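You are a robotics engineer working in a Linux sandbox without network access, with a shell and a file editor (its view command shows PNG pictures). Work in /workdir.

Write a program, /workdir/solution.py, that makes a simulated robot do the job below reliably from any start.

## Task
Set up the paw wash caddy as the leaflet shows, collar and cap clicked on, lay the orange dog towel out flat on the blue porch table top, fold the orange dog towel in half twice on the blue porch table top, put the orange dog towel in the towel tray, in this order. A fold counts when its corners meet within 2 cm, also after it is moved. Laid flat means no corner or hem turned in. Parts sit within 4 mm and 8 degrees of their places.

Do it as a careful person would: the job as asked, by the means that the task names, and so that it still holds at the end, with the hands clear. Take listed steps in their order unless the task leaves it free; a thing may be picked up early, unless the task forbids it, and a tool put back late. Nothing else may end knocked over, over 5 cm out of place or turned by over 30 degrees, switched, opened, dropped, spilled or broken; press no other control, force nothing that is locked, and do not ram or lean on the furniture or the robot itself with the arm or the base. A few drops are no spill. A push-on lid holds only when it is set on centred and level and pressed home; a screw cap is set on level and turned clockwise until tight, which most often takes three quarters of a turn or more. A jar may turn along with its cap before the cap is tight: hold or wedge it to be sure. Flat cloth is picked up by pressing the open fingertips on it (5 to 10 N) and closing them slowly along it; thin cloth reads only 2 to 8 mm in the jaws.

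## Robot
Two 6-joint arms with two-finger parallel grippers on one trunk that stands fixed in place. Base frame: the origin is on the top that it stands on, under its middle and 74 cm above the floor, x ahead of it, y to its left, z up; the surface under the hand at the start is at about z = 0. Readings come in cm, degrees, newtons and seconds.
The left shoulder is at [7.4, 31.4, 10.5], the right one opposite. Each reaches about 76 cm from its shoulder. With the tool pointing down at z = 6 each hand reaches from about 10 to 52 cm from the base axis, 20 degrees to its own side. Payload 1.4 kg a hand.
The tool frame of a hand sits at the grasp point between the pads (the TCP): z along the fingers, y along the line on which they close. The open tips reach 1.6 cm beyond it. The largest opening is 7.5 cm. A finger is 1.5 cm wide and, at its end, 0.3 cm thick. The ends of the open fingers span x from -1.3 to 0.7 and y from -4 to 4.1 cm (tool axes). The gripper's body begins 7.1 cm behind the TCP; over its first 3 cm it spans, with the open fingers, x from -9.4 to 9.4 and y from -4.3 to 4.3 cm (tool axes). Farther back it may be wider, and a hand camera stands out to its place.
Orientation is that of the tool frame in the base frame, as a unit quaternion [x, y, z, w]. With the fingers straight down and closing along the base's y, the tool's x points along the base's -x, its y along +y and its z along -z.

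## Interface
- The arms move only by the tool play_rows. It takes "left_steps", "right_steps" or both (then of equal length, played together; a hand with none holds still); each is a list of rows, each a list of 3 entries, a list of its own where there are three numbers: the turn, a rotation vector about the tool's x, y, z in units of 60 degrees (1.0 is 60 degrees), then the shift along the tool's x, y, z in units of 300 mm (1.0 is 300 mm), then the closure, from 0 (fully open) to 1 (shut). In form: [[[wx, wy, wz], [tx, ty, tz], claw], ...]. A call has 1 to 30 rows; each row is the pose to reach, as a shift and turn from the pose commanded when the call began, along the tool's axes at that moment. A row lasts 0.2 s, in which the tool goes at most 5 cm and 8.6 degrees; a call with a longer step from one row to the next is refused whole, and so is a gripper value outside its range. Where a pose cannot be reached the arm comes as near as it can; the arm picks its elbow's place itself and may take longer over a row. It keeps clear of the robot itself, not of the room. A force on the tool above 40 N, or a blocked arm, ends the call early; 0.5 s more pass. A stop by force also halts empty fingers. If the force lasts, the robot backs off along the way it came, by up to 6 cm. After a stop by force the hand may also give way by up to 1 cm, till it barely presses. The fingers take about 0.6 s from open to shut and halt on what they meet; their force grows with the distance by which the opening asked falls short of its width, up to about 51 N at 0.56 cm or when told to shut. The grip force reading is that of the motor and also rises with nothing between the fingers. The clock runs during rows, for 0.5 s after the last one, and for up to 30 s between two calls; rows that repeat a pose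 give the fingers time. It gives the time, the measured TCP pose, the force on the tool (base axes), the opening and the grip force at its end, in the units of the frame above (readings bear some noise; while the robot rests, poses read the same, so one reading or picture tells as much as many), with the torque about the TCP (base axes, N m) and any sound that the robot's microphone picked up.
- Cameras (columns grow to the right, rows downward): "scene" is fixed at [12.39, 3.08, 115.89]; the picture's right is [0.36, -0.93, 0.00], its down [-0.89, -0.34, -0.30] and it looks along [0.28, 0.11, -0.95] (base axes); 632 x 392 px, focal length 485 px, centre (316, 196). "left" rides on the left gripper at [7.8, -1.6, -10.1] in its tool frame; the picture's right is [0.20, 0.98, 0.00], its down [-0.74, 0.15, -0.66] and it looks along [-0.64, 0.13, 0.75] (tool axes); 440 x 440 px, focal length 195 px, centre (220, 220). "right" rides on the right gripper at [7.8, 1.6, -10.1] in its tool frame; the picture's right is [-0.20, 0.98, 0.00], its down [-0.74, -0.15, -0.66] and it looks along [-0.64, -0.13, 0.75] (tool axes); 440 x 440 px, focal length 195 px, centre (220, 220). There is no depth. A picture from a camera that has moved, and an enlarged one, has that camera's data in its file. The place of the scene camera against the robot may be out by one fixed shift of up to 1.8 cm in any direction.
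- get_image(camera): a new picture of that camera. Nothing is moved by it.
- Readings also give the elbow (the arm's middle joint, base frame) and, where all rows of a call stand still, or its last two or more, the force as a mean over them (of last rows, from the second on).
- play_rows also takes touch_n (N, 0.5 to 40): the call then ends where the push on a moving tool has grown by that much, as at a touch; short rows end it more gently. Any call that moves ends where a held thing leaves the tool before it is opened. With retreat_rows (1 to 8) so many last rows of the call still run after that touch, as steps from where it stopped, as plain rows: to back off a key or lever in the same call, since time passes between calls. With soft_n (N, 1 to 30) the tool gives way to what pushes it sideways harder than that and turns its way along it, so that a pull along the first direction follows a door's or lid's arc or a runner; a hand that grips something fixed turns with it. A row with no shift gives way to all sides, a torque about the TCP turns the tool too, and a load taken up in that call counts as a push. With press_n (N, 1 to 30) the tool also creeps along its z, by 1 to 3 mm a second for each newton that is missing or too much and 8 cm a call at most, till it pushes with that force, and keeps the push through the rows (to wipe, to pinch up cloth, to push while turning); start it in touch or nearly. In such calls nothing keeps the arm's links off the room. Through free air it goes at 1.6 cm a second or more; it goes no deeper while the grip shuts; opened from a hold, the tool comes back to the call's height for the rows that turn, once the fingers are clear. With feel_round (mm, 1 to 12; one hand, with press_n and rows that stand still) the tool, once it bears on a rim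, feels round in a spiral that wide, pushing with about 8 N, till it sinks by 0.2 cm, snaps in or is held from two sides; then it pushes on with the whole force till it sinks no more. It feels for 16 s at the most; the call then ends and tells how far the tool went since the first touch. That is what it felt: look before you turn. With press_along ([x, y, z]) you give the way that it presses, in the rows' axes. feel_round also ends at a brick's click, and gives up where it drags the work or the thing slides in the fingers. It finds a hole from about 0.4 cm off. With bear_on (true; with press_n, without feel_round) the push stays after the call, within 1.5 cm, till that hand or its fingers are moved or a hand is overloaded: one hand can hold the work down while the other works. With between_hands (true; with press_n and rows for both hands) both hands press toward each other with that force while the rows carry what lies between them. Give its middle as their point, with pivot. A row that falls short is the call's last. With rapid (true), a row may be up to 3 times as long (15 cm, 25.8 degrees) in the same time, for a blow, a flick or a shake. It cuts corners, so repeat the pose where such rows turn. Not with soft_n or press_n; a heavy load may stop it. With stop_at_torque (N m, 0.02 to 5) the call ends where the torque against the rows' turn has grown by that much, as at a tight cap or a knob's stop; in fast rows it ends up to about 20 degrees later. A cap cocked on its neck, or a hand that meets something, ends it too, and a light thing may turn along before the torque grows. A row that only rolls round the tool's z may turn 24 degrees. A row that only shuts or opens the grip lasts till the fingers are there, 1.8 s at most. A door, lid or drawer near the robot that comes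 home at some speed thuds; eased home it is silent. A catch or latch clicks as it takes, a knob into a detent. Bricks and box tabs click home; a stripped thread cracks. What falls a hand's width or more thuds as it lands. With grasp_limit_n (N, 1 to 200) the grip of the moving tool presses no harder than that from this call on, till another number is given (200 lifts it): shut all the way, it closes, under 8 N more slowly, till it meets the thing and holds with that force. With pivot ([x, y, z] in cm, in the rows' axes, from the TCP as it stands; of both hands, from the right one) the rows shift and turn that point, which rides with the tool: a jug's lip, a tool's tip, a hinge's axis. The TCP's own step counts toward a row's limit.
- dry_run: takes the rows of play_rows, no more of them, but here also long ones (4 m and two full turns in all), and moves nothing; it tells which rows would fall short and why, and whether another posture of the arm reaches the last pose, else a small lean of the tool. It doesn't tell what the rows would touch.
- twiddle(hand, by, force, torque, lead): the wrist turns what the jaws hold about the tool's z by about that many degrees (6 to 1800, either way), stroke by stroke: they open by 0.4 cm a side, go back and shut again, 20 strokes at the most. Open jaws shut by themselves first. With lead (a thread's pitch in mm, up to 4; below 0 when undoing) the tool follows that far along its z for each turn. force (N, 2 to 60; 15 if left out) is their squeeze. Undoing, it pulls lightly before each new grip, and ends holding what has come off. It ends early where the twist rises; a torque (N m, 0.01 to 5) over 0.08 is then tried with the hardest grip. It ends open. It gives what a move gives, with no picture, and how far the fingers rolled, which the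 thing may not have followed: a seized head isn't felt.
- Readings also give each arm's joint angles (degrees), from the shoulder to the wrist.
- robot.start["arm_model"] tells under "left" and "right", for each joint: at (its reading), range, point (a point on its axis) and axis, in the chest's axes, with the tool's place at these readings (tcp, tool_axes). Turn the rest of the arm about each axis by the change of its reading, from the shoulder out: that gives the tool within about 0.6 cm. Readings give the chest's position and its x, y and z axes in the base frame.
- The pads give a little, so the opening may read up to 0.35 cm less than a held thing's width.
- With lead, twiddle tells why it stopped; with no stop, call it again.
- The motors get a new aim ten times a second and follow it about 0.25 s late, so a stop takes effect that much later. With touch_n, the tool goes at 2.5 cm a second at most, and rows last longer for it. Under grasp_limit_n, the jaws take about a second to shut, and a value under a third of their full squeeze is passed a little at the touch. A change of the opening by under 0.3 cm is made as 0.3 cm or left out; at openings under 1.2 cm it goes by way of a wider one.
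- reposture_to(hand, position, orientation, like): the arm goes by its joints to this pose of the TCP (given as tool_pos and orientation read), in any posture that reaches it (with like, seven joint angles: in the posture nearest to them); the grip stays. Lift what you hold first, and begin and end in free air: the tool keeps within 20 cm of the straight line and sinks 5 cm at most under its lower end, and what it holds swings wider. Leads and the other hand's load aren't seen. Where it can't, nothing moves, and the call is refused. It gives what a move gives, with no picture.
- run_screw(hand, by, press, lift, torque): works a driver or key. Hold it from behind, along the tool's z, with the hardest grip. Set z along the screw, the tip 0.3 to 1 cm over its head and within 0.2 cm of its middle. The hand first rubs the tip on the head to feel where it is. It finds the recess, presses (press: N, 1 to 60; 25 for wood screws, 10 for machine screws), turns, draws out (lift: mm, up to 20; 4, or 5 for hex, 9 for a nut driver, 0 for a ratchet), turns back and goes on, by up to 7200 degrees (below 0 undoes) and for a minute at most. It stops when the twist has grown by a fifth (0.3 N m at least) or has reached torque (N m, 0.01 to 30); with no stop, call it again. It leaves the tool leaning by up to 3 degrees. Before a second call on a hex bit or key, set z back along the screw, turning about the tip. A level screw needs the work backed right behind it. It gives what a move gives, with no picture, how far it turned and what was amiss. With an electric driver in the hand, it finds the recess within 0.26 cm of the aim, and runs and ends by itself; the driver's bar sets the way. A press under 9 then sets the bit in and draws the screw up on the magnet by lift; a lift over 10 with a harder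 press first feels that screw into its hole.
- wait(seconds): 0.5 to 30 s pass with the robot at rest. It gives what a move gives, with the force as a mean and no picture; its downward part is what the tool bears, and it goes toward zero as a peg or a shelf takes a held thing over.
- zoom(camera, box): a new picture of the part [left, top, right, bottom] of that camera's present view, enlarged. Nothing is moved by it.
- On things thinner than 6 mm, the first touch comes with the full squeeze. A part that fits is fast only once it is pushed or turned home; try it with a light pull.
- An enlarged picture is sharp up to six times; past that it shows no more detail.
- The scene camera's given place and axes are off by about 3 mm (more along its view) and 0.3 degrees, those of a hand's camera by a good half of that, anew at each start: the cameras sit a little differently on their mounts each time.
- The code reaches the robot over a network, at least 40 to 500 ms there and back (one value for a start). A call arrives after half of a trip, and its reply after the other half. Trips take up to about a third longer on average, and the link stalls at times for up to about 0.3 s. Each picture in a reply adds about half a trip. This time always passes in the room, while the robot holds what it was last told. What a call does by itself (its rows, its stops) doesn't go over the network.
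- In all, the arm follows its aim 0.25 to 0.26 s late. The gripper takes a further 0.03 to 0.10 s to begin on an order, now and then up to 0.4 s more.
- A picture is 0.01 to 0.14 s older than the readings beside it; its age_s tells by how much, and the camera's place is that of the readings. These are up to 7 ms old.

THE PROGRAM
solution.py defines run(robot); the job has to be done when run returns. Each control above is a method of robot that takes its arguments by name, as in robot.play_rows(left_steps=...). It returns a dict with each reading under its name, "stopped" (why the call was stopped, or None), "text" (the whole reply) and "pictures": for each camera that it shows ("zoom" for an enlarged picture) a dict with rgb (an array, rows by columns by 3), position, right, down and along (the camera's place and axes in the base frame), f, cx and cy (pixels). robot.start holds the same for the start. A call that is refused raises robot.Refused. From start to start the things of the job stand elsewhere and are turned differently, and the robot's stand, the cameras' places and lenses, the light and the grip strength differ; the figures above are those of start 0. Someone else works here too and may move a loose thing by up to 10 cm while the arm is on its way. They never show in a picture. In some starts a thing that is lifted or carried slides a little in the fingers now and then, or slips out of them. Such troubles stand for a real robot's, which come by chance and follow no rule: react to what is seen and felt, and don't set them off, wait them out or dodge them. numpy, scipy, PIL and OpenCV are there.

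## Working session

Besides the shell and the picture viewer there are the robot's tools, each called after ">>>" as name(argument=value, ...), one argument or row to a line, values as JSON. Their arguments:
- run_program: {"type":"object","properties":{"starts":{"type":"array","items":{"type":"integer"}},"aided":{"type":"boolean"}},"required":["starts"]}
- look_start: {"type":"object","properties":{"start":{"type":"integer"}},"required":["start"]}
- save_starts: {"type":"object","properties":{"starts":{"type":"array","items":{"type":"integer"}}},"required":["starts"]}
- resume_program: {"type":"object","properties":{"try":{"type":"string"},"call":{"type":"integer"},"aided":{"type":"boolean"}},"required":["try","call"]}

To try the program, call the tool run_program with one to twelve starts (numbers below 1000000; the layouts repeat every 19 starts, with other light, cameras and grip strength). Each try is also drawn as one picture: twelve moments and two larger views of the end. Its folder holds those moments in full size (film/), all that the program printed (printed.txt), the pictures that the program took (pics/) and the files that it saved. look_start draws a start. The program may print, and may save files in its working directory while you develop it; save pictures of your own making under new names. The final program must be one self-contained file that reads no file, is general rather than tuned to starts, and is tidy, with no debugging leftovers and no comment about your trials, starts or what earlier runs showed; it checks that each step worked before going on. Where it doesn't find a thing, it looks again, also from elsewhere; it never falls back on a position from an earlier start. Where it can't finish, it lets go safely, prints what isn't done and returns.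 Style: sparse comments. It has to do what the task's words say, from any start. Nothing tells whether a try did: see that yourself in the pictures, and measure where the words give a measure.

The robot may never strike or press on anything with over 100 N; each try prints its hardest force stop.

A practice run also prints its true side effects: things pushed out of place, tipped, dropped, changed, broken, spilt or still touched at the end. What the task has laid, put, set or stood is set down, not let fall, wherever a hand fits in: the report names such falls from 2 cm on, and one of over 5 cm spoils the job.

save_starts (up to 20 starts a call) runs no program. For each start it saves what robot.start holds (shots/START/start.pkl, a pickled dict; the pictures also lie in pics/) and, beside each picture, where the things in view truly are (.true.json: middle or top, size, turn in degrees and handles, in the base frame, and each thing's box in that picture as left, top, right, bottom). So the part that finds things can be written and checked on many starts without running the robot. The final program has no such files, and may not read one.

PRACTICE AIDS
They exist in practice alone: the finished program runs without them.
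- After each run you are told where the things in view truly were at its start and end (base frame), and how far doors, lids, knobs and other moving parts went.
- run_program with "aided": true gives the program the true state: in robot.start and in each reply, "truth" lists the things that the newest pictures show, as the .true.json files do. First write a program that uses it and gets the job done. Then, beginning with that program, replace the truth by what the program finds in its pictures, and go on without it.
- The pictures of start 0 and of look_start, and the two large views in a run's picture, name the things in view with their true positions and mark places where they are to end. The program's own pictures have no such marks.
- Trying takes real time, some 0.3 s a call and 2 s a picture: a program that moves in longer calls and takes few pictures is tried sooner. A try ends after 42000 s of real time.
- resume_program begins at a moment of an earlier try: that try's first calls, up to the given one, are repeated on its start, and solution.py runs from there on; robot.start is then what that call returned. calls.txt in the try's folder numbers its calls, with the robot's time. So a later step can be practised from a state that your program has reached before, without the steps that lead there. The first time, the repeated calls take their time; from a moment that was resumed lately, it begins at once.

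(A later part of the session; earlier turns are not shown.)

```bash
cd /workdir && cat src/r_fold.py src/dbg.py; cat tools/build.py tools/s.sh tools/l.sh tools/ed.py
```

```text
# For one, two and four layers: how far from the hem the cloth is pinned, the hand's tilt, and the opening.
SCOOPS = {1: (2.4, 17, 3.5), 2: (2.7, 20, 3.8)}


class Folder(Spreader):
    """Folds the flat towel, near hem onto far hem and left end onto right end, and puts it away."""

    def sight_corner(self, arm, guess, a, b, layers, slack=2.5):
        """The corner whose hems run along about a and b, as a camera has it, or None."""
        size = vec(-8 - slack, 8 + slack)
        sheet = Sheet(guess[0] + size, guess[1] + size)
        sheet.red = ((sheet.X - guess) @ a > 0) & ((sheet.X - guess) @ b > 0)
        e = self.cloth_view(arm, guess + 2 * (a + b), 4 + slack)
        rim = sheet.add(e, layers).rim[sheet.sure]
        rim = rim[np.linalg.norm(rim - guess, axis=1) < slack]
        seen = sheet.corner(rim[np.argmin(rim @ (a + b))], a, b) if len(rim) else None
        dbg('corner', arm and arm.side, guess[:2], None if seen is None else (seen - guess)[:2], 'tip', arm and self.tip(arm))  #DBG
        dbg_corner(e.view, sheet, seen, 0.3 * layers, arm)  #DBG
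        return seen

    def refine(self, arm, guess, *how):
        seen = self.sight_corner(arm, guess, *how)
        return guess if seen is None else seen

    def take_hem(self, corners, inward, along, inset, layers):
        """Scoops up a hem beside its corners. Gives each hold as its distances from that hem and the next."""
        depth, tilt, span = SCOOPS[layers]

        def grasps():
            return {arm: (c + depth * inward + inset * along[arm], turns[arm], -inward) for arm, c in corners.items()}

        turns = {}
        for arm, c in corners.items():
            options = self.stances(arm, c + inset * along[arm], -inward, tilt)
            if not options:
                raise Failed(f'the {arm.side} hand cannot reach the hem')
            turns[arm] = options[0][1]
        self.hover(grasps(), span, 2.5 if layers == 1 else 7)
        corners = {arm: self.refine(arm, c, inward, along[arm], layers) for arm, c in corners.items()}
        self.carry({arm: [self.finger_pose(grasp, 1.5 + layers * LAYER, span)] for arm, grasp in grasps().items()}, 2.0)
        pressed = self.pinch(grasps(), span, 4.0, 0.25 * layers)
        holds = {arm: np.array([inward, along[arm]]) @ (pressed[arm] - corners[arm]) for arm in corners}
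        dbg('holds', *holds.values())  #DBG
        self.snap('shut', corners)  #DBG
        dbg_state(self, 'shut', False)  #DBG
        return holds, turns

    def drop_hem(self, arms, way, layers):
        """Lets a held hem fall that way; the fingers leave the cloth before the hand moves aside."""
        span, turns = SCOOPS[layers][2] + 0.6, {arm: arm.pose()[:3, :3] for arm in arms}
        self.snap('down', arms)  #DBG
        dbg_state(self, 'down', False)  #DBG
        self.play({arm: [arm.aim] * 2 for arm in arms}, {arm: 1 - (0.8 + 0.4 * layers) / OPEN for arm in arms})
        self.carry({arm: [self.leaning(arm, self.tip(arm) + d * way + z * UP, turns[arm]) for d, z in ((0.3, 0.7), (span / 2, 1.5))]
                    for arm in arms}, 0.8, span * vec(0.5, 0.7, 0.85, 1))
        self.lead_through({arm: [self.tip(arm) + z * UP for z in (3, 8)] for arm in arms}, turns, 2.0)

    def place_tips(self, goals, turns, speed=1.0):
        """Brings the tips to these points and makes up for what they fall short."""
        aims = dict(goals)
        for attempt in range(2):
            self.lead_through({arm: [p] for arm, p in aims.items()}, turns, speed)
            off = {arm: goals[arm] - self.tip(arm) for arm in goals}
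            dbg('placed', *off.values())  #DBG
            if max(np.linalg.norm(d[:2]) for d in off.values()) < 0.3:
                break
            aims = {arm: aims[arm] + 0.6 * np.clip(off[arm], -1, 1) for arm in goals}

    @staticmethod
    def axes(C):
        """The ways from the near side to the far one, and from the right end to the left one."""
        v = unit(C[0] + C[1] - C[2] - C[3])
        return np.cross(v, UP), v

    def fold_across(self, C):
        left, right = self.arms
        u, v = self.axes(C)
        along = {arm: -arm.out * v for arm in self.arms}
        holds, turns = self.take_hem({left: C[0], right: C[3]}, u, along, 2.4, 1)
        half = (np.linalg.norm(C[0] - C[3]) - holds[left][1] - holds[right][1]) / 2 + P['taut']
        middle = (self.tip(left) + self.tip(right)) / 2 * [1, 1, 0]
        stops = [middle + 3 * UP, self.home + P['H'] * UP, self.home + 13 * UP]
        self.lead_through({arm: [c + arm.out * half * v for c in stops] for arm in self.arms}, turns, 2.0)
        far = {arm: self.home + P['reach'] * u + arm.out * LONG / 2 * v for arm in self.arms}

        def look(slack):
            for arm in self.arms:
                far[arm] = self.refine(arm, far[arm], -u, along[arm], 1, slack)

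        def arc(arm, angle, more=0.0):
            """The tips' place on the way round the crease, from 90 degrees over it to 0 on the far hem."""
            a, b = holds[arm]
            radius, t = SHORT / 2 - a + more, np.radians(angle)
            return (far[arm] + (radius * np.cos(t) - SHORT / 2) * u + (b - P['taut']) * along[arm]
                    + (radius * np.sin(t) + 0.8) * UP + P['shift1'] * v)

        look(6.0)
        self.lead_through({arm: [arc(arm, t, P['more1']) for t in (90, 75, 60, 45)] for arm in self.arms}, turns, 1.5)
        look(2.5)
        turns = {arm: about(v, SCOOPS[1][1] + 10) @ turns[arm] for arm in self.arms}
        self.lead_through({arm: [arc(arm, t, P['over1']) for t in (30, 15)] for arm in self.arms}, turns, 1.5)
        look(1.5)
        self.place_tips({arm: arc(arm, 0, P['over1']) + 0.3 * UP for arm in self.arms}, turns)
        self.drop_hem(self.arms, u, 1)

    def fold_along(self, C):
        arm = self.left
        u, v = self.axes(C)
        holds, turns = self.take_hem({arm: C[1]}, -v, {arm: -u}, P['b2'], 2)
        a, b = holds[arm]
        start = self.tip(arm) * [1, 1, 0]
        slide = P['end2'] - C[2, 1]
        self.lead_through({arm: [start + 2 * v + 2 * UP, start + slide * v + 3 * UP]}, turns, 2.0)
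        end = self.refine(None, C[2] + slide * v + 2 * u, v, -u, 2, 7)
        dbg_state(self, 'drag', False)  #DBG
        v = unit((self.tip(arm) - end + b * u) * [1, 1, 0])
        u = np.cross(v, UP)

        def route(steps):
            return {arm: [end + (a - P['over2'] + d) * v - b * u + (h + 1.9) * UP for d, h in steps]}

        self.lead_through(route(P['up2']), turns, 2.0)
        end = self.refine(arm, end, v, -u, 2)
        turns = {arm: about(u, SCOOPS[2][1] + 10) @ turns[arm]}
        self.lead_through(route(P['down2']), turns, 1.5)
        self.place_tips({arm: route([(0, 0)])[arm][0]}, turns)
        self.drop_hem([arm], -v, 2)

    def stow(self, C):
        """Pinches a ridge along the folded towel, turns it a quarter and sets it down in the tray."""
        arm, span = self.right, P['span3']
        u, v = self.axes(C)
        p = (C[2] + C[3]) / 2 + P['a3'] * v + P['b3'] * u
        R = max((o for o in self.stances(arm, p, u, 0, 0) if o[1][:, 0] @ v < 0), key=lambda o: o[0])[1]
        self.hover({arm: (p + span / 2 * u, R, -u)}, span, 4)
        self.press_on({arm: tip_pose(p + 1.7 * UP, R)}, P['f3'])
        dbg('pressed', self.tip(arm) - p, arm.force[2])  #DBG
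        widths = np.r_[np.linspace(span, 0, 9)[1:], 0, 0]
        self.play({arm: [arm.aim] * len(widths)}, {arm: 1 - widths / OPEN})
        dbg('shut', self.tip(arm) - p, arm.opening, arm.force[2])  #DBG
        self.play({arm: [arm.q + t * (arm.aim - arm.q) for t in (0.5, 0, 0)]})
        self.snap('shut', [arm])  #DBG
        dbg_state(self, 'shut', False)  #DBG
        tray = self.place('tray')
        w = tray[:3, 0] * np.sign(tray[0, 0])
        goal = tray[:3, 3] * [1, 1, 0] + (P['a3'] - 10.8) * w - P['b3'] * square_to(w)
        swing = wrap(heading(w) - heading(v))
        side = lambda: dbg_img('side', self.look(self.left, self.tip(arm) + grid((-9, 9), (-9, 9), 9) - [0, 0, self.tip(arm)[2] / 2], 4).rgb[::-1, ::-1])  #DBG
        self.travel(self.left, self.left.ik(hand_pose(vec(22, 14, 8), -35, 40)), 0.0)  #DBG
        self.lead_through({arm: [p + z * UP for z in (4, P['hang'])]}, {arm: R}, 1.5)
        side()  #DBG
        dbg_state(self, 'hang', False)  #DBG
        self.carry({arm: [self.leaning(arm, p + t * (goal - p) + P['hang'] * UP, about(UP, t * swing) @ R) for t in (0.25, 0.5, 0.75, 1)]}, 2.0)
        R = about(UP, swing) @ R
        self.lead_through({arm: [goal + 6 * UP]}, {arm: R}, 1.5)
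        side()  #DBG
        self.press_on({arm: tip_pose(goal + 2.1 * UP, R)}, P['f4'])
        dbg('pressed', self.tip(arm) - goal, arm.force[2], arm.opening)  #DBG
        dbg_state(self, 'down', False)  #DBG
        widths = np.r_[np.linspace(1.5, span, 8), span]
        self.play({arm: [arm.aim] * len(widths)}, {arm: 1 - widths / OPEN})
        self.snap('down', [arm])  #DBG
        self.lead_through({arm: [self.tip(arm) + z * UP for z in (3, 9)]}, {arm: R}, 1.5)
import pickle, os, json, time as _time
_LOG = open('log.txt', 'w')
_STATE = {'n': 0, 'truth': {}, 't0': _time.time(), 'time': 0}
np.set_printoptions(suppress=True, linewidth=200, precision=2)


def dbg(*a):
    print(f"[{_STATE['n']} t={_STATE['time']:.0f} r={_time.time()-_STATE['t0']:.0f}]", *a, file=_LOG, flush=True)


def dbg_call(body, name, args, reply):
    _STATE['n'] += 1
    _STATE['time'] = reply.get('time', _STATE['time'])
    for t in reply.get('truth', []) or []:
        _STATE['truth'][t['name']] = t
    _STATE['reply'] = reply
    if 'left_moment' in reply:
        _STATE.setdefault('trace', []).append((_STATE['n'], name, [(a.aim.copy(), a.q.copy(), a.force.copy(), np.array(reply[a.side + '_moment']), a.opening) for a in body.arms]))
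    known = ('stopped', 'text', 'time', 'truth', 'pictures', 'taken', 'chest position', 'chest axes')
    known += ('stops so far',)
    extra = {k: v for k, v in reply.items() if k not in known and not k.startswith(('left_', 'right_')) and 'joints allow' not in k and 'times; it has' not in k}
    if reply.get('stopped') or extra:
        dbg('   reply', name, reply.get('stopped'), extra)


def truth(name):
    for k, t in _STATE['truth'].items():
        if name in k:
            return t


def dbg_img(name, img):
    cv2.imwrite(f"d{_STATE['n']:04d}_{name}.jpg", np.ascontiguousarray(img[..., ::-1]), [cv2.IMWRITE_JPEG_QUALITY, 88])


def dbg_save(name, obj):
    pickle.dump(obj, open(f"d{_STATE['n']:04d}_{name}.pkl", 'wb'))


def _register():
    import sys, types
    m = types.ModuleType('<run_path>')
    m.__dict__.update({k: v for k, v in globals().items() if isinstance(v, type)})
    sys.modules['<run_path>'] = m


def dbg_keep(w, name):
    _register()
    robot, w.robot = w.robot, None
    pickle.dump((w, _STATE['n'], _STATE['truth']), open(f"ck_{name}_{_STATE['n']}.pkl", 'wb'))
    w.robot = robot


def dbg_resume(robot, path, cls=None):
    _register()
    w, _STATE['n'], _STATE['truth'] = pickle.load(open('/workdir/runs/' + path, 'rb'))
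    w.robot = robot
    if hasattr(w.survey, 'caddies'):
        w.survey.places = w.survey.__dict__.pop('caddies')
        w.marks, w.index = {'caddy': Caddy(w.filled), 'tray': Tray()}, {'caddy': len(w.survey.places) - 1}
    if cls:
        w.__class__ = cls
    return w


def dbg_part(name, view, items):
    im = np.ascontiguousarray(view.rgb).copy()
    for part, T in items:
        P = (part.edges if hasattr(part, 'edges') else part.outline)(apply(inv(T), view.eye))[0]
        for u in view.project(apply(T, P)):
            cv2.circle(im, (int(round(u[0] * 4)), int(round(u[1] * 4))), 3, (255, 255, 0), -1, cv2.LINE_AA, 2)
    dbg_img(name, im)


def tilt(T):
    return np.degrees(turn_of(T[:3, :3]))[:2] if abs(T[2, 2]) < 0 else np.degrees(np.arcsin(T[:2, 2]))


def dbg_off(w, name, T):
    t, c = truth({'balm': 'balm stick'}.get(name, name)), truth('caddy')
    if t is None or c is None:
        return None
    return apply(inv(w.caddy), apply(T, PARTS[name].height / 2 * UP)) - (np.array(t['centre']) - np.array(c['centre']) * [1, 1, 0])


def dbg_towel(w, name='', box=None):
    v = w.look(None, box if box is not None else grid((18, 60), (-26, 22), 6, 2.0), 0)
    dbg_img('towel_' + name, v.rgb)
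    t = truth('dog towel')
    if t:
        c = np.array(t['own_corners'])
        dbg('towel', name, c.tolist(), 'open', t['lies_open'], 'top', t['top_z'], 'sides', np.linalg.norm(c - np.roll(c, 1, 0), axis=1))
    return v


def dbg_corners():
    return np.array(truth('dog towel')['own_corners']) * [1, 1, 0] + [.35, .4, 0]


AREA = np.array([(x, y, 2.0) for x in range(22, 59, 6) for y in range(-26, 23, 6)])


def dbg_sheet(w, s, e):
    X = s.X[::2, ::2][int(20/.3):int(84/.3), int(6/.3):int(52/.3)]
    im = np.ascontiguousarray(sample(e.view.rgb, e.view.project(X + 0.3 * UP)))
    px = lambda p: tuple(((p - X[0, 0])[:2] / .3).round().astype(int).tolist())
    for p, k in zip(s.rim[::3], s.sure[::3]):
        if not k:
            cv2.circle(im, px(p), 1, (0, 0, 255), -1)
    for p, a, pl in s.tips():
        cv2.circle(im, px(p), 3, (0, 255, 0), 1)
    dbg_img('sheet', im.transpose(1, 0, 2)[::-1, ::-1])
    t = truth('dog towel')
    if t:
        dbg('towel', np.array(t['own_corners']).tolist(), 'open', t['lies_open'], 'top', t['top_z'])


def dbg_auto(robot, cls):
    import glob
    best = []
    for f in glob.glob('/workdir/runs/*/ck_*.pkl'):
        n = f[:-4].split('_')[-1]
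        try:
            times = dict(l.split()[:2] for l in open(os.path.dirname(f) + '/calls.txt') if l[0].isdigit())
            best.append((round(abs(float(times[n]) - robot.start['time']), 1), -os.path.getmtime(f), f))
        except Exception:
            pass
    d, _, f = min(best)
    w = dbg_resume(robot, f[len('/workdir/runs/'):], cls)
    _STATE['from'] = os.path.basename(f).split('_')[1]
    dbg('resumed', f[len('/workdir/runs/'):], d)
    return w


def dbg_state(w, name, pic=True):
    if pic:
        dbg_img('towel_' + name, w.look(None, grid((20, 54), (-46, 38), 6, 2.0) if name.startswith('tray') else grid((20, 46), (-24, 36), 6, 2.0), 0).rgb)
    t = truth('dog towel')
    if t:
        c = np.array(t['own_corners'])
        dbg('TOWEL', name, c.tolist(), 'top', t['top_z'])
        if name[:4] in ('half', 'quar', 'tray'):
            d = c[:, :2]
            dbg('   A-B', d[0] - d[1], 'D-C', d[3] - d[2], *(('B-C', d[1] - d[2], 'A-D', d[0] - d[3], 'max', np.linalg.norm(d[:, None] - d, axis=2).max().round(2)) if name[:4] != 'half' else ()))


def dbg_corner(view, sheet, seen, z, arm):
    im = np.ascontiguousarray(view.rgb).copy()
    for u in view.project(sheet.rim[sheet.sure][::2] + z * UP):
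        cv2.circle(im, (int(u[0]), int(u[1])), 1, (255, 255, 0), -1)
    if seen is not None:
        u = view.project(seen + z * UP)
        cv2.circle(im, (int(u[0]), int(u[1])), 6, (0, 255, 0), 1)
    dbg_img('corner_' + (arm.side if arm else 'scene'), im)
import sys,glob,os
os.chdir('/workdir')
final='final' in sys.argv
extra=[a for a in sys.argv[1:] if a.endswith('.py')]
files=sorted(glob.glob('src/[a-z]_*.py'))
if not final: files.insert(1,'src/dbg.py')
out=[]
for f in files+extra:
    t=open(f).read().strip('\n')
    if final: t='\n'.join(l for l in t.split('\n') if '#DBG' not in l)
    out.append(t)
src='\n\n\n'.join(out)+'\n'
compile(src,'solution.py','exec')
open('solution.py' if 'lib' not in sys.argv else 'tools/sol.py','w').write(src.replace("open('log.txt', 'w')","sys.stdout").replace('import pickle, os','import sys, pickle, os') if 'lib' in sys.argv else src)
print(len(src.split('\n')),'lines')
#!/bin/bash
# usage: s.sh cols scale regex [run] -> compact log + montage of matching pictures
cd /workdir; R=${4:-$(ls runs | tail -1)}; echo $R; tools/l.sh $R; rm -f v/a.png; python3 tools/mont.py v/a.png $1 $2 $(ls runs/$R/d*.jpg | grep -E "$3")
#!/bin/bash
# usage: l.sh run [pattern-to-drop]  -> compact log
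cd /workdir; grep -v -E "${2:-travel|sight }" runs/$1/log.txt | sed -E 's/  +/ /g; s/\[ /[/g; s/ \]/]/g; s/([0-9]\.[0-9][0-9])[0-9]+/\1/g; s/ t=[0-9]+ r=[0-9]+//' | cut -c1-180
def sub(p,*pairs):
    p='/workdir/src/'+p
    s=open(p).read()
    for a,b in pairs:
        assert s.count(a)==1,(p,a,s.count(a))
        s=s.replace(a,b)
    open(p,'w').write(s)
def cut(p,start,end,new):
    p='/workdir/src/'+p
    s=open(p).read()
    assert s.count(start)==1,(start,s.count(start))
    a=s.index(start); b=s.index(end,a) if end else len(s)
    open(p,'w').write(s[:a]+new+s[b:])
```

```bash
cd /workdir && cat src/n_fit.py
```

```text
# For each part: what it goes on, the height of its foot there, and the height at which it enters.
SEATS = {'washer': (None, CADDY_FLOOR, CADDY_TOP), 'liner': ('washer', 0.3, 8.2), 'collar': ('washer', 6.85, 8.2),
         'soap': (None, CADDY_FLOOR, CADDY_TOP), 'brush': (None, CADDY_FLOOR, CADDY_TOP),
         'balm': (None, CADDY_FLOOR, CADDY_TOP), 'cap': ('balm', 5.8, 7.5)}
LIDS = ('collar', 'cap')
SQUEEZE = {'liner': 11, 'cap': 30}
LEAN = {'collar': 8.0, 'cap': 5.0}
SCAN_SPOTS = [(-35, 23, 19, 14), (0, 21, 19, 14), (40, 23, 19, 14), (25, 34, 19, 20), (-20, 34, 19, 20)]


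class Fitter(Worker):
    """Puts the caddy's parts together with the left hand."""

    def __init__(self, robot):
        super().__init__(robot)
        self.places = {}
        self.held = None
        self.squash = 0.0

    def note(self, name, T):
        part = PARTS[name]
        self.places[name] = T
        self.posts[name] = (T[0, 3], T[1, 3], part.radius, T[2, 3] + part.height)

    def forget(self, name):
        self.places.pop(name, None)
        self.posts.pop(name, None)

    def blockers(self):
        return join(self.robot_balls(), *[PARTS[name].balls(T) for name, T in self.places.items()])

    def loose(self):
        return [name for name in PARTS if name not in self.filled and not (self.held and self.held[0] == name)]

    def hold(self, name, grip):
        self.held = name and (name, grip)
        self.load[self.left] = PARTS[name].balls(grip) if name else NOTHING

    def mask(self, *but):
        """A test for points hidden by the robot, the caddy or parts other than these."""
        balls = join(*[b for arm in self.arms for b in (self.hand(arm, loaded=False), arm.links())])
        others = {name: T for name, T in self.places.items() if name not in but}
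        if self.held and self.held[0] not in but:
            others[self.held[0]] = self.left.pose() @ self.held[1]

        def test(view, X):
            out = hidden(view, X, balls)
            for name, T in others.items():
                if np.linalg.norm(T[:2, 3] - X[:, :2].mean(0)) < 25:
                    out |= PARTS[name].covers(T, view.eye, X, 0.15)
            way = view.eye - X
            at = apply(inv(self.caddy), X + way * ((CADDY_TOP - X[:, 2]) / way[:, 2])[:, None])
            return out | (X[:, 2] < CADDY_TOP + 0.1) & (np.abs(at[:, :2]).max(1) < CADDY_SIDE / 2 + 0.3)
        return test

    @staticmethod
    def ends(name, T):
        return apply(T, [(0, 0, 0), (0, 0, PARTS[name].height)])

    def overview(self):
        return [self.evidence(None, grid((20, 58), (y - 19, y + 19), 19, 5.0), 2) for y in (14, 48)]

    def scan(self):
        """Finds every loose part, with the scene camera and the left hand's camera."""
        arm = self.left
        for attempt in range(3):
            self.posts['unknown'] = PARTS_BLANKET
            views = []
            for bearing, radius, height, pitch in SCAN_SPOTS:
                bearing += (0, 14, -14)[attempt]
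                self.travel(arm, arm.ik(hand_pose(arm.base + radius * toward(bearing) + height * UP, bearing, pitch)))
                views.append(self.evidence(arm))
            self.park([arm], PARTS_AREA)
            views += self.overview()
            for name in self.filled:
                for e in views:
                    e.explain(PARTS[name], self.places[name])
            spots = grid((18, 62), (-12, 72), 0.6)
            spots = spots[np.abs(apply(inv(self.caddy), spots)[:, :2]).max(1) > CADDY_SIDE / 2 + 0.5]
            missing = []
            for name in self.loose():
                self.forget(name)
                spot, score = search_standing(views, PARTS[name], spots)
                dbg('scan', name, spot, round(score, 2))  #DBG
                if score < 0.55 - 0.08 * attempt:
                    missing.append(name)
                    continue
                self.note(name, upright(spot))
                for e in views:
                    e.explain(PARTS[name], self.places[name])
            self.posts['towel'] = carve(views, 'towel', (20, 64), (-26, 30), 8)
            self.fence_caddy()
            if not missing:
                del self.posts['unknown']
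                return
        raise Failed('not found: ' + ', '.join(missing))

    def fence_caddy(self):
        self.posts['caddy'] = np.c_[apply(self.caddy, grid((-6, 6), (-6, 6), 2))[:, :2], [(1.8, CADDY_TOP)] * 49]
        for name in self.filled:
            self.note(name, upright(self.seat(name)[0]))

    def undisturbed(self):
        """Tells if no loose part is seen to be missing from its place."""
        views = self.overview() + [self.evidence(self.left)]
        for name in self.loose():
            own = [copy.copy(e) for e in views]
            for e in own:
                e.free = e.free.copy()
                for other, T in self.places.items():
                    if other != name:
                        e.explain(PARTS[other], T)
            score, seen = rate_all(own, PARTS[name], np.eye(3), self.places[name][:3, 3] + grid((-0.6, 0.6), (-0.6, 0.6), 0.6))
            if seen.min() > 0.5 and score.max() < 0.2:
                dbg('gone', name, score.max(), seen.min())  #DBG
                return False
        return True

    def seat(self, name):
        """Where a part's foot is to end, and the height at which it enters."""
        base, depth, rim = SEATS[name]
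        if base is None:
            return apply(self.caddy, HOLES[name][:2] + (depth,)), rim
        return apply(self.places[base], depth * UP), self.places[base][2, 3] + rim

    @staticmethod
    def span(name):
        return min(OPEN, 2 * PARTS[name].radius + 1.8)

    @staticmethod
    def stance(foot, yaw, lean=0.0):
        """The pose of a part that faces along yaw, with its foot swung ahead by lean."""
        return frame(foot, turn([0, 0, np.radians(yaw)]) @ turn([0, -np.radians(lean), 0]))

    @staticmethod
    def grip_pose(name, pitch):
        """The hand's pose in the axes of the part; the pads' lowest corners come to lie by its axis."""
        part, t = PARTS[name], np.radians(pitch)
        back = 0.8 * (1.6 * np.sin(t) - 0.5 * np.cos(t))
        return hand_pose(vec(-back, 0, part.grip), 0, pitch)

    def grasps(self, name, foot, grip, lift, ignore, lean=0, margin=6):
        """Ways for the hand to hold a part that stands at `foot`, best first: (rating, yaw)."""
        arm, out = self.left, []
        others = join(NOTHING, *[PARTS[other].balls(T) for other, T in self.places.items() if other not in ignore])
        for swing in range(-100, 101, 10):
            yaw = arm.bearing(foot) + swing
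            q = arm.ik(self.stance(foot, yaw) @ grip, margin=margin * (3 if lean > 0 else 1))
            high = None if q is None else arm.ik(self.stance(foot + lift * UP, yaw, lean) @ grip, q, margin=margin - 1)
            if high is not None:
                path = [q, (q + high) / 2, high]
                room = self.clear(arm, path, self.span(name), ignore + ['towel'])
                room = min(room, self.clear(arm, path, self.span(name), ignore) + 1.0)
                hides = hidden(self.cameras['left'].at(arm.camera(q)), foot + PARTS[name].skin[0], others).mean()
                out.append((min(room, 1.5) - 3 * max(0, 0.5 - room) - 0.006 * abs(swing) - 1.5 * hides, yaw))
        return sorted(out, reverse=True)

    def ways_in(self, name, grip, margin=6):
        foot, rim = self.seat(name)
        base = [SEATS[name][0], 'liner'] if SEATS[name][0] else []
        return self.grasps(name, foot, grip, rim - foot[2] + 2.0, [name] + base, LEAN.get(name, -11.0), margin)

    def plan(self, name):
        """The pitch and heading of the hand for taking a part, so that it can also set it in."""
        options = []
        for pitch in range(20, 49, 4):
            take = self.grasps(name, self.places[name][:3, 3], self.grip_pose(name, pitch), 5, [name])
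            put = take and self.ways_in(name, self.grip_pose(name, pitch - 2))
            if put:
                options.append((take[0][0] + put[0][0] - 0.02 * pitch, pitch, take[0][1]))
        if not options:
            raise Failed(f'the {name} is out of reach')
        dbg('plan', name, np.array(max(options)))  #DBG
        return max(options)[1:]

    def sight_part(self, name, reach=0.0):
        """Looks at a part on the table with the hand's camera. Notes its pose and tells if it is there."""
        part, T = PARTS[name], self.places[name]
        e = self.evidence(self.left, self.ends(name, T), part.radius + 1 + reach)
        for other, place in self.places.items():
            if other != name and np.linalg.norm(place[:2, 3] - e.view.eye[:2]) < np.linalg.norm(T[:2, 3] - e.view.eye[:2]):
                e.explain(PARTS[other], place)
        if reach:
            T = upright(search_standing([e], part, T[:3, 3] + grid((-reach, reach), (-reach, reach), 0.3))[0])
        T, matched, _ = fit_part(e.view, part, T, (1, 1, 0.05, 0, 0, 0), self.mask(name))
        score = rate_all([e], part, np.eye(3), T[None, :3, 3])[0][0]
        dbg('see', name, T[:3, 3] - self.places[name][:3, 3], round(matched, 2), round(score, 2))  #DBG
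        dbg_part('see_' + name, e.view, [(part, T)])  #DBG
        if matched < 0.45 or score < (0.25 if reach else 0.05):
            return False
        self.note(name, T)
        return True

    def holds(self):
        return bool(self.held) and self.left.claw > 0.9 and self.left.opening > PARTS[self.held[0]].width - 1.0

    def sight_held(self):
        """Fits the held part anew, as it may have slid or swung in the fingers."""
        arm, (name, grip) = self.left, self.held
        part, T = PARTS[name], arm.pose() @ grip
        if not self.holds():
            raise Failed(f'the {name} slipped out of the fingers')
        e = self.evidence(arm, self.ends(name, T), part.radius + 2)
        centre, guesses = apply(T, part.grip * UP), []
        slides = grid((-1.5, 1.5), (-2.4, 2.4), 0.3)[:, [0, 2, 1]]
        for swing in range(-42, 43, 3):
            R = T[:3, :3] @ turn([0, np.radians(swing), 0])
            spots = centre + (slides - part.grip * UP) @ R.T
            score = rate_all([e], part, R, spots)[0] - 0.01 * np.linalg.norm(slides, axis=1) - 0.001 * abs(swing)
            guesses.append((score.max(), frame(spots[score.argmax()], R)))
        mask, slid = self.mask(name), max(guesses, key=lambda g: g[0])[1]
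        fits = [fit_part(e.view, part, G, (play, 0.03, play, 0.3, 3, 0), mask, 0.5, self.squash)
                for G, play in ((T, 0.03), (T, 0.4), (slid, 0.4))]
        now = fits[np.argmax([f[1] for f in fits] - vec(0, 0.06, 0.08))][0]
        D = inv(T) @ now  #DBG
        dbg('held', name, D[:3, 3], tilt(D), np.array([f[1] for f in fits]), 'true', dbg_off(self, name, now))  #DBG
        dbg_part('held_' + name, e.view, [(part, now)])  #DBG
        self.hold(name, inv(arm.pose()) @ now)

    def take(self, name, wary):
        """Takes a standing part and lifts it."""
        arm, part = self.left, PARTS[name]
        pitch, yaw = self.plan(name)

        def grasp(above=0.0):
            return self.stance(self.places[name][:3, 3] * [1, 1, 0] + above * UP, yaw) @ self.grip_pose(name, pitch)

        above = min(5.0, part.height - part.grip + 3.2)
        self.travel(arm, arm.ik(grasp(above), margin=2), 1 - self.span(name) / OPEN)
        if not self.sight_part(name, 1.5) or wary and not self.undisturbed():
            raise Failed('a part was moved')
        self.move(arm, grasp(above), grasp(1.0), speed=1.5)
        for attempt in range(3):
            self.arrive(arm, grasp(), UP)
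            if not self.sight_part(name) and wary:
                raise Failed(f'the {name} was moved')
            off = apply(inv(grasp()), arm.pose()[:3, 3])
            dbg('at grasp', off, gap(arm.pose(), grasp())[1])  #DBG
            if abs(off[1]) < 0.2 and np.linalg.norm(off) < 0.35:
                break
        self.grip(arm, 0, 1, grasp_limit_n=SQUEEZE.get(name, 40))
        dbg('grip', arm.opening, part.width, _STATE['reply']['left_gripper_force'])  #DBG
        if abs(arm.opening - part.width) > 0.9:
            raise Failed(f'the fingers missed the {name}')
        T = self.stance(self.places[name][:3, 3], yaw)
        view = self.look(arm, self.ends(name, T), part.radius + 1)
        T, matched, self.squash = fit_part(view, part, T, (0.5, 0.5, 0.06, 0.7, 0.7, 4 if name in SQUEEZE else 1), self.mask(name))
        dbg('gripped', T[:3, 3] - self.places[name][:3, 3], tilt(T), round(matched, 2), round(self.squash, 1), dbg_off(self, name, T))  #DBG
        dbg_part('gripped_' + name, view, [(part, T)])  #DBG
        self.hold(name, inv(arm.pose()) @ T)
        self.forget(name)
        self.move(arm, shifted(arm.pose(), 3 * UP), speed=1.5)
        self.sight_held()

    def aim_at(self, name):
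        """One look at the held part and its seat. Gives the seat as the hand's camera has it."""
        arm, base = self.left, SEATS[name][0]
        foot, rim = self.seat(name)
        self.sight_held()
        if base is None:
            view = self.look(arm, self.outline('caddy'), 1)
            C, _, matched = fit_mark(view, self.marks['caddy'], self.caddy, self.blockers(), (0.6, 0.6, 0.3, 0.5, 0.5, 1))
            seen = apply(C, HOLES[name][:2] + (CADDY_TOP,))
            dbg_part('caddy', view, [(self.marks['caddy'], C)])  #DBG
        else:
            view = self.look(arm, self.ends(base, self.places[base]), PARTS[base].radius + 1)
            B, matched, _ = fit_part(view, PARTS[base], self.places[base], (0.5, 0.5, 0.1, 0.3, 0.3, 0), self.mask(base))
            seen = apply(B, SEATS[name][2] * UP)
            dbg_part('base', view, [(PARTS[base], B)])  #DBG
        dbg('seat', seen - [foot[0], foot[1], rim], round(matched, 2))  #DBG
        if matched < 0.3:
            raise Failed(f'the place for the {name} is not where it was')
        return seen

    def put(self, name):
        arm, part = self.left, PARTS[name]
        foot, rim = self.seat(name)
        mouth, depth = vec(foot[0], foot[1], rim), rim - foot[2]
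        ways = self.ways_in(name, inv(self.held[1]), 5) or self.ways_in(name, inv(self.held[1]), 3)
        if not ways:
            self.set_down()
            raise Failed(f'the place for the {name} is out of reach')
        yaw = ways[0][1]
        ahead = toward(yaw)
        lean = LEAN.get(name, -11.0)

        def tool(height, forward=0.0, lean=0.0):
            """The hand's pose for the part's foot at this height over the mouth, its foot swung ahead by lean."""
            return self.stance(mouth + height * UP + forward * ahead, yaw, lean) @ inv(self.held[1])

        def offset():
            off = (arm.pose() @ self.held[1])[:3, 3] - mouth
            return vec(off @ ahead, off @ np.cross(UP, ahead), off[2])

        dip = part.radius * np.sin(np.radians(abs(lean)))
        start = 1.2 * (name == 'collar') + 0.7 + dip
        self.travel(arm, arm.ik(tool(start + 1.2, -0.15, lean), margin=2))
        mouth = self.aim_at(name)
        self.heard = ''
        for attempt in range(4):
            for _ in range(4):
                self.arrive(arm, tool(start, -0.12, lean), UP)
                mouth = self.aim_at(name)
                dbg('hover', offset(), tilt(arm.pose() @ self.held[1]))  #DBG
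                if abs(offset()[0] + 0.12) < 0.15 and abs(offset()[1]) < 0.1:
                    break
            inside = min(1.5, depth - 0.2)
            for poses in ([tool(dip, -0.12, lean), tool(-dip - 0.2, 0.15, lean)], [tool(-inside, 0.1, 0.3 * lean * (name not in LIDS))]):
                self.move(arm, *poses, speed=0.6)
                dbg('in', offset(), tilt(arm.pose() @ self.held[1]), arm.aim - arm.q)  #DBG
            self.sight_held()
            dbg('entered?', offset(), tilt(arm.pose() @ self.held[1]))  #DBG
            if offset()[2] < -0.55 * inside:
                break
            self.move(arm, shifted(arm.pose(), (start + 0.5 - offset()[2]) * UP), speed=1.0)
        else:
            raise Failed(f'the {name} does not go in')
        low = -depth - 0.2 + 1.3 * (name == 'liner')
        self.move(arm, tool(max(low, -inside - 1)), tool(low), speed=0.8)
        self.sight_held()
        dbg('in', offset(), tilt(arm.pose() @ self.held[1]), 'want', low)  #DBG
        if name in LIDS:
            self.press(mouth)
            dbg('in', offset(), tilt(arm.pose() @ self.held[1]), 'want', -depth)  #DBG
        self.filled.append(name)
        self.release(foot)
        view = self.look(arm, self.ends(name, self.places[name]), part.radius + 1)
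        S, matched, _ = fit_part(view, part, self.places[name], (0.4, 0.4, 0.4, 2, 2, 0), self.mask(name))
        dbg('SEATED', name, S[:3, 3] - foot, tilt(S), round(matched, 2), self.heard, dbg_off(self, name, upright(foot)))  #DBG
        dbg_part('seated_' + name, view, [(part, S)])  #DBG

    def press(self, point):
        """Presses straight down at a point, ever harder, till something clicks."""
        arm = self.left
        T, rest, trim = arm.pose(), arm.aim.copy(), 0
        for force in range(4, 41, 4):
            now = arm.pose()
            off = np.r_[(T[:3, 3] - now[:3, 3]) * [1, 1, 0], np.degrees(turn_of(T[:3, :3] @ now[:3, :3].T))]
            trim = trim + 0.5 * np.linalg.solve(arm.jacobian(arm.q, now[:3, 3]), off)
            aim = rest + trim + arm.strain(arm.q, point, -force * UP)
            reply = self.play({arm: self.split(arm, [aim], 1.0)})
            dbg('press', force, arm.pose()[:3, 3] - T[:3, 3], gap(T, arm.pose())[1], arm.force, arm.aim - arm.q, self.heard)  #DBG
            if 'snap' in self.heard or 'click' in self.heard or reply['stopped']:
                break
        self.play({arm: self.split(arm, [arm.q.copy()], 1.5)})

    def set_down(self):
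        """Stands the held part on a free spot of the table."""
        arm, (name, grip) = self.left, self.held
        spots = grid((26, 41), (14, 56), 3)
        posts = np.vstack([post for key, post in self.posts.items() if key != 'unknown'])
        room = (np.hypot(*(spots[:, None, :2] - posts[:, :2]).T).T - posts[:, 2]).min(1)
        options = [(way[0] + 0.2 * min(room[k], 9), way[1], k) for k in np.argsort(-room)[:12]
                   for way in self.grasps(name, spots[k], inv(grip), 4, [name, 'unknown'])[:1]]
        if not options:
            raise Failed(f'there is no room to set the {name} down')
        _, yaw, k = max(options)
        self.travel(arm, arm.ik(self.stance(spots[k] + 4 * UP, yaw) @ inv(grip)))
        self.sight_held()
        self.move(arm, *[self.stance(spots[k] + z * UP, yaw) @ inv(self.held[1]) for z in (1.5, -0.2)], speed=0.8)
        self.release(spots[k])

    def release(self, foot):
        arm, (name, grip) = self.left, self.held
        self.note(name, upright(np.r_[(arm.pose() @ grip)[:2, 3], foot[2]]))
        self.grip(arm, self.span(name), 3)
        self.hold(None, None)
        self.move(arm, shifted(arm.pose(), (PARTS[name].height - PARTS[name].grip + 3) * UP), speed=1.5)

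    def recover(self):
        """Lifts the hand clear and finds out anew where things are."""
        arm = self.left
        if not arm.synced:
            self.sync(arm)
        if not self.holds():
            self.hold(None, None)
            self.grip(arm, min(OPEN, max(arm.opening + 1.5, 4)))
        self.follow(arm, [self.upward(arm, arm.q, h) for h in np.linspace(arm.pose()[2, 3], 19, 8)], 2.0)
        self.posts['unknown'] = PARTS_BLANKET
        self.park([arm], PARTS_AREA)
        if self.moved('caddy'):
            self.fence_caddy()
        if self.held:
            del self.posts['unknown']
        else:
            self.scan()

    def assemble(self):
        self.scan()
        for name in PARTS:
            for attempt in range(5):
                try:
                    if not self.held:
                        self.take(name, attempt == 0)
                    self.put(name)
                    break
                except Failed as why:
                    dbg('FAILED', name, why)  #DBG
                    dbg_img('failed', self.look(self.left).rgb)  #DBG
                    dbg_keep(self, 'failed')  #DBG
                    if name in self.filled:
                        break
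                    if attempt == 4:
                        raise
                    self.recover()
```

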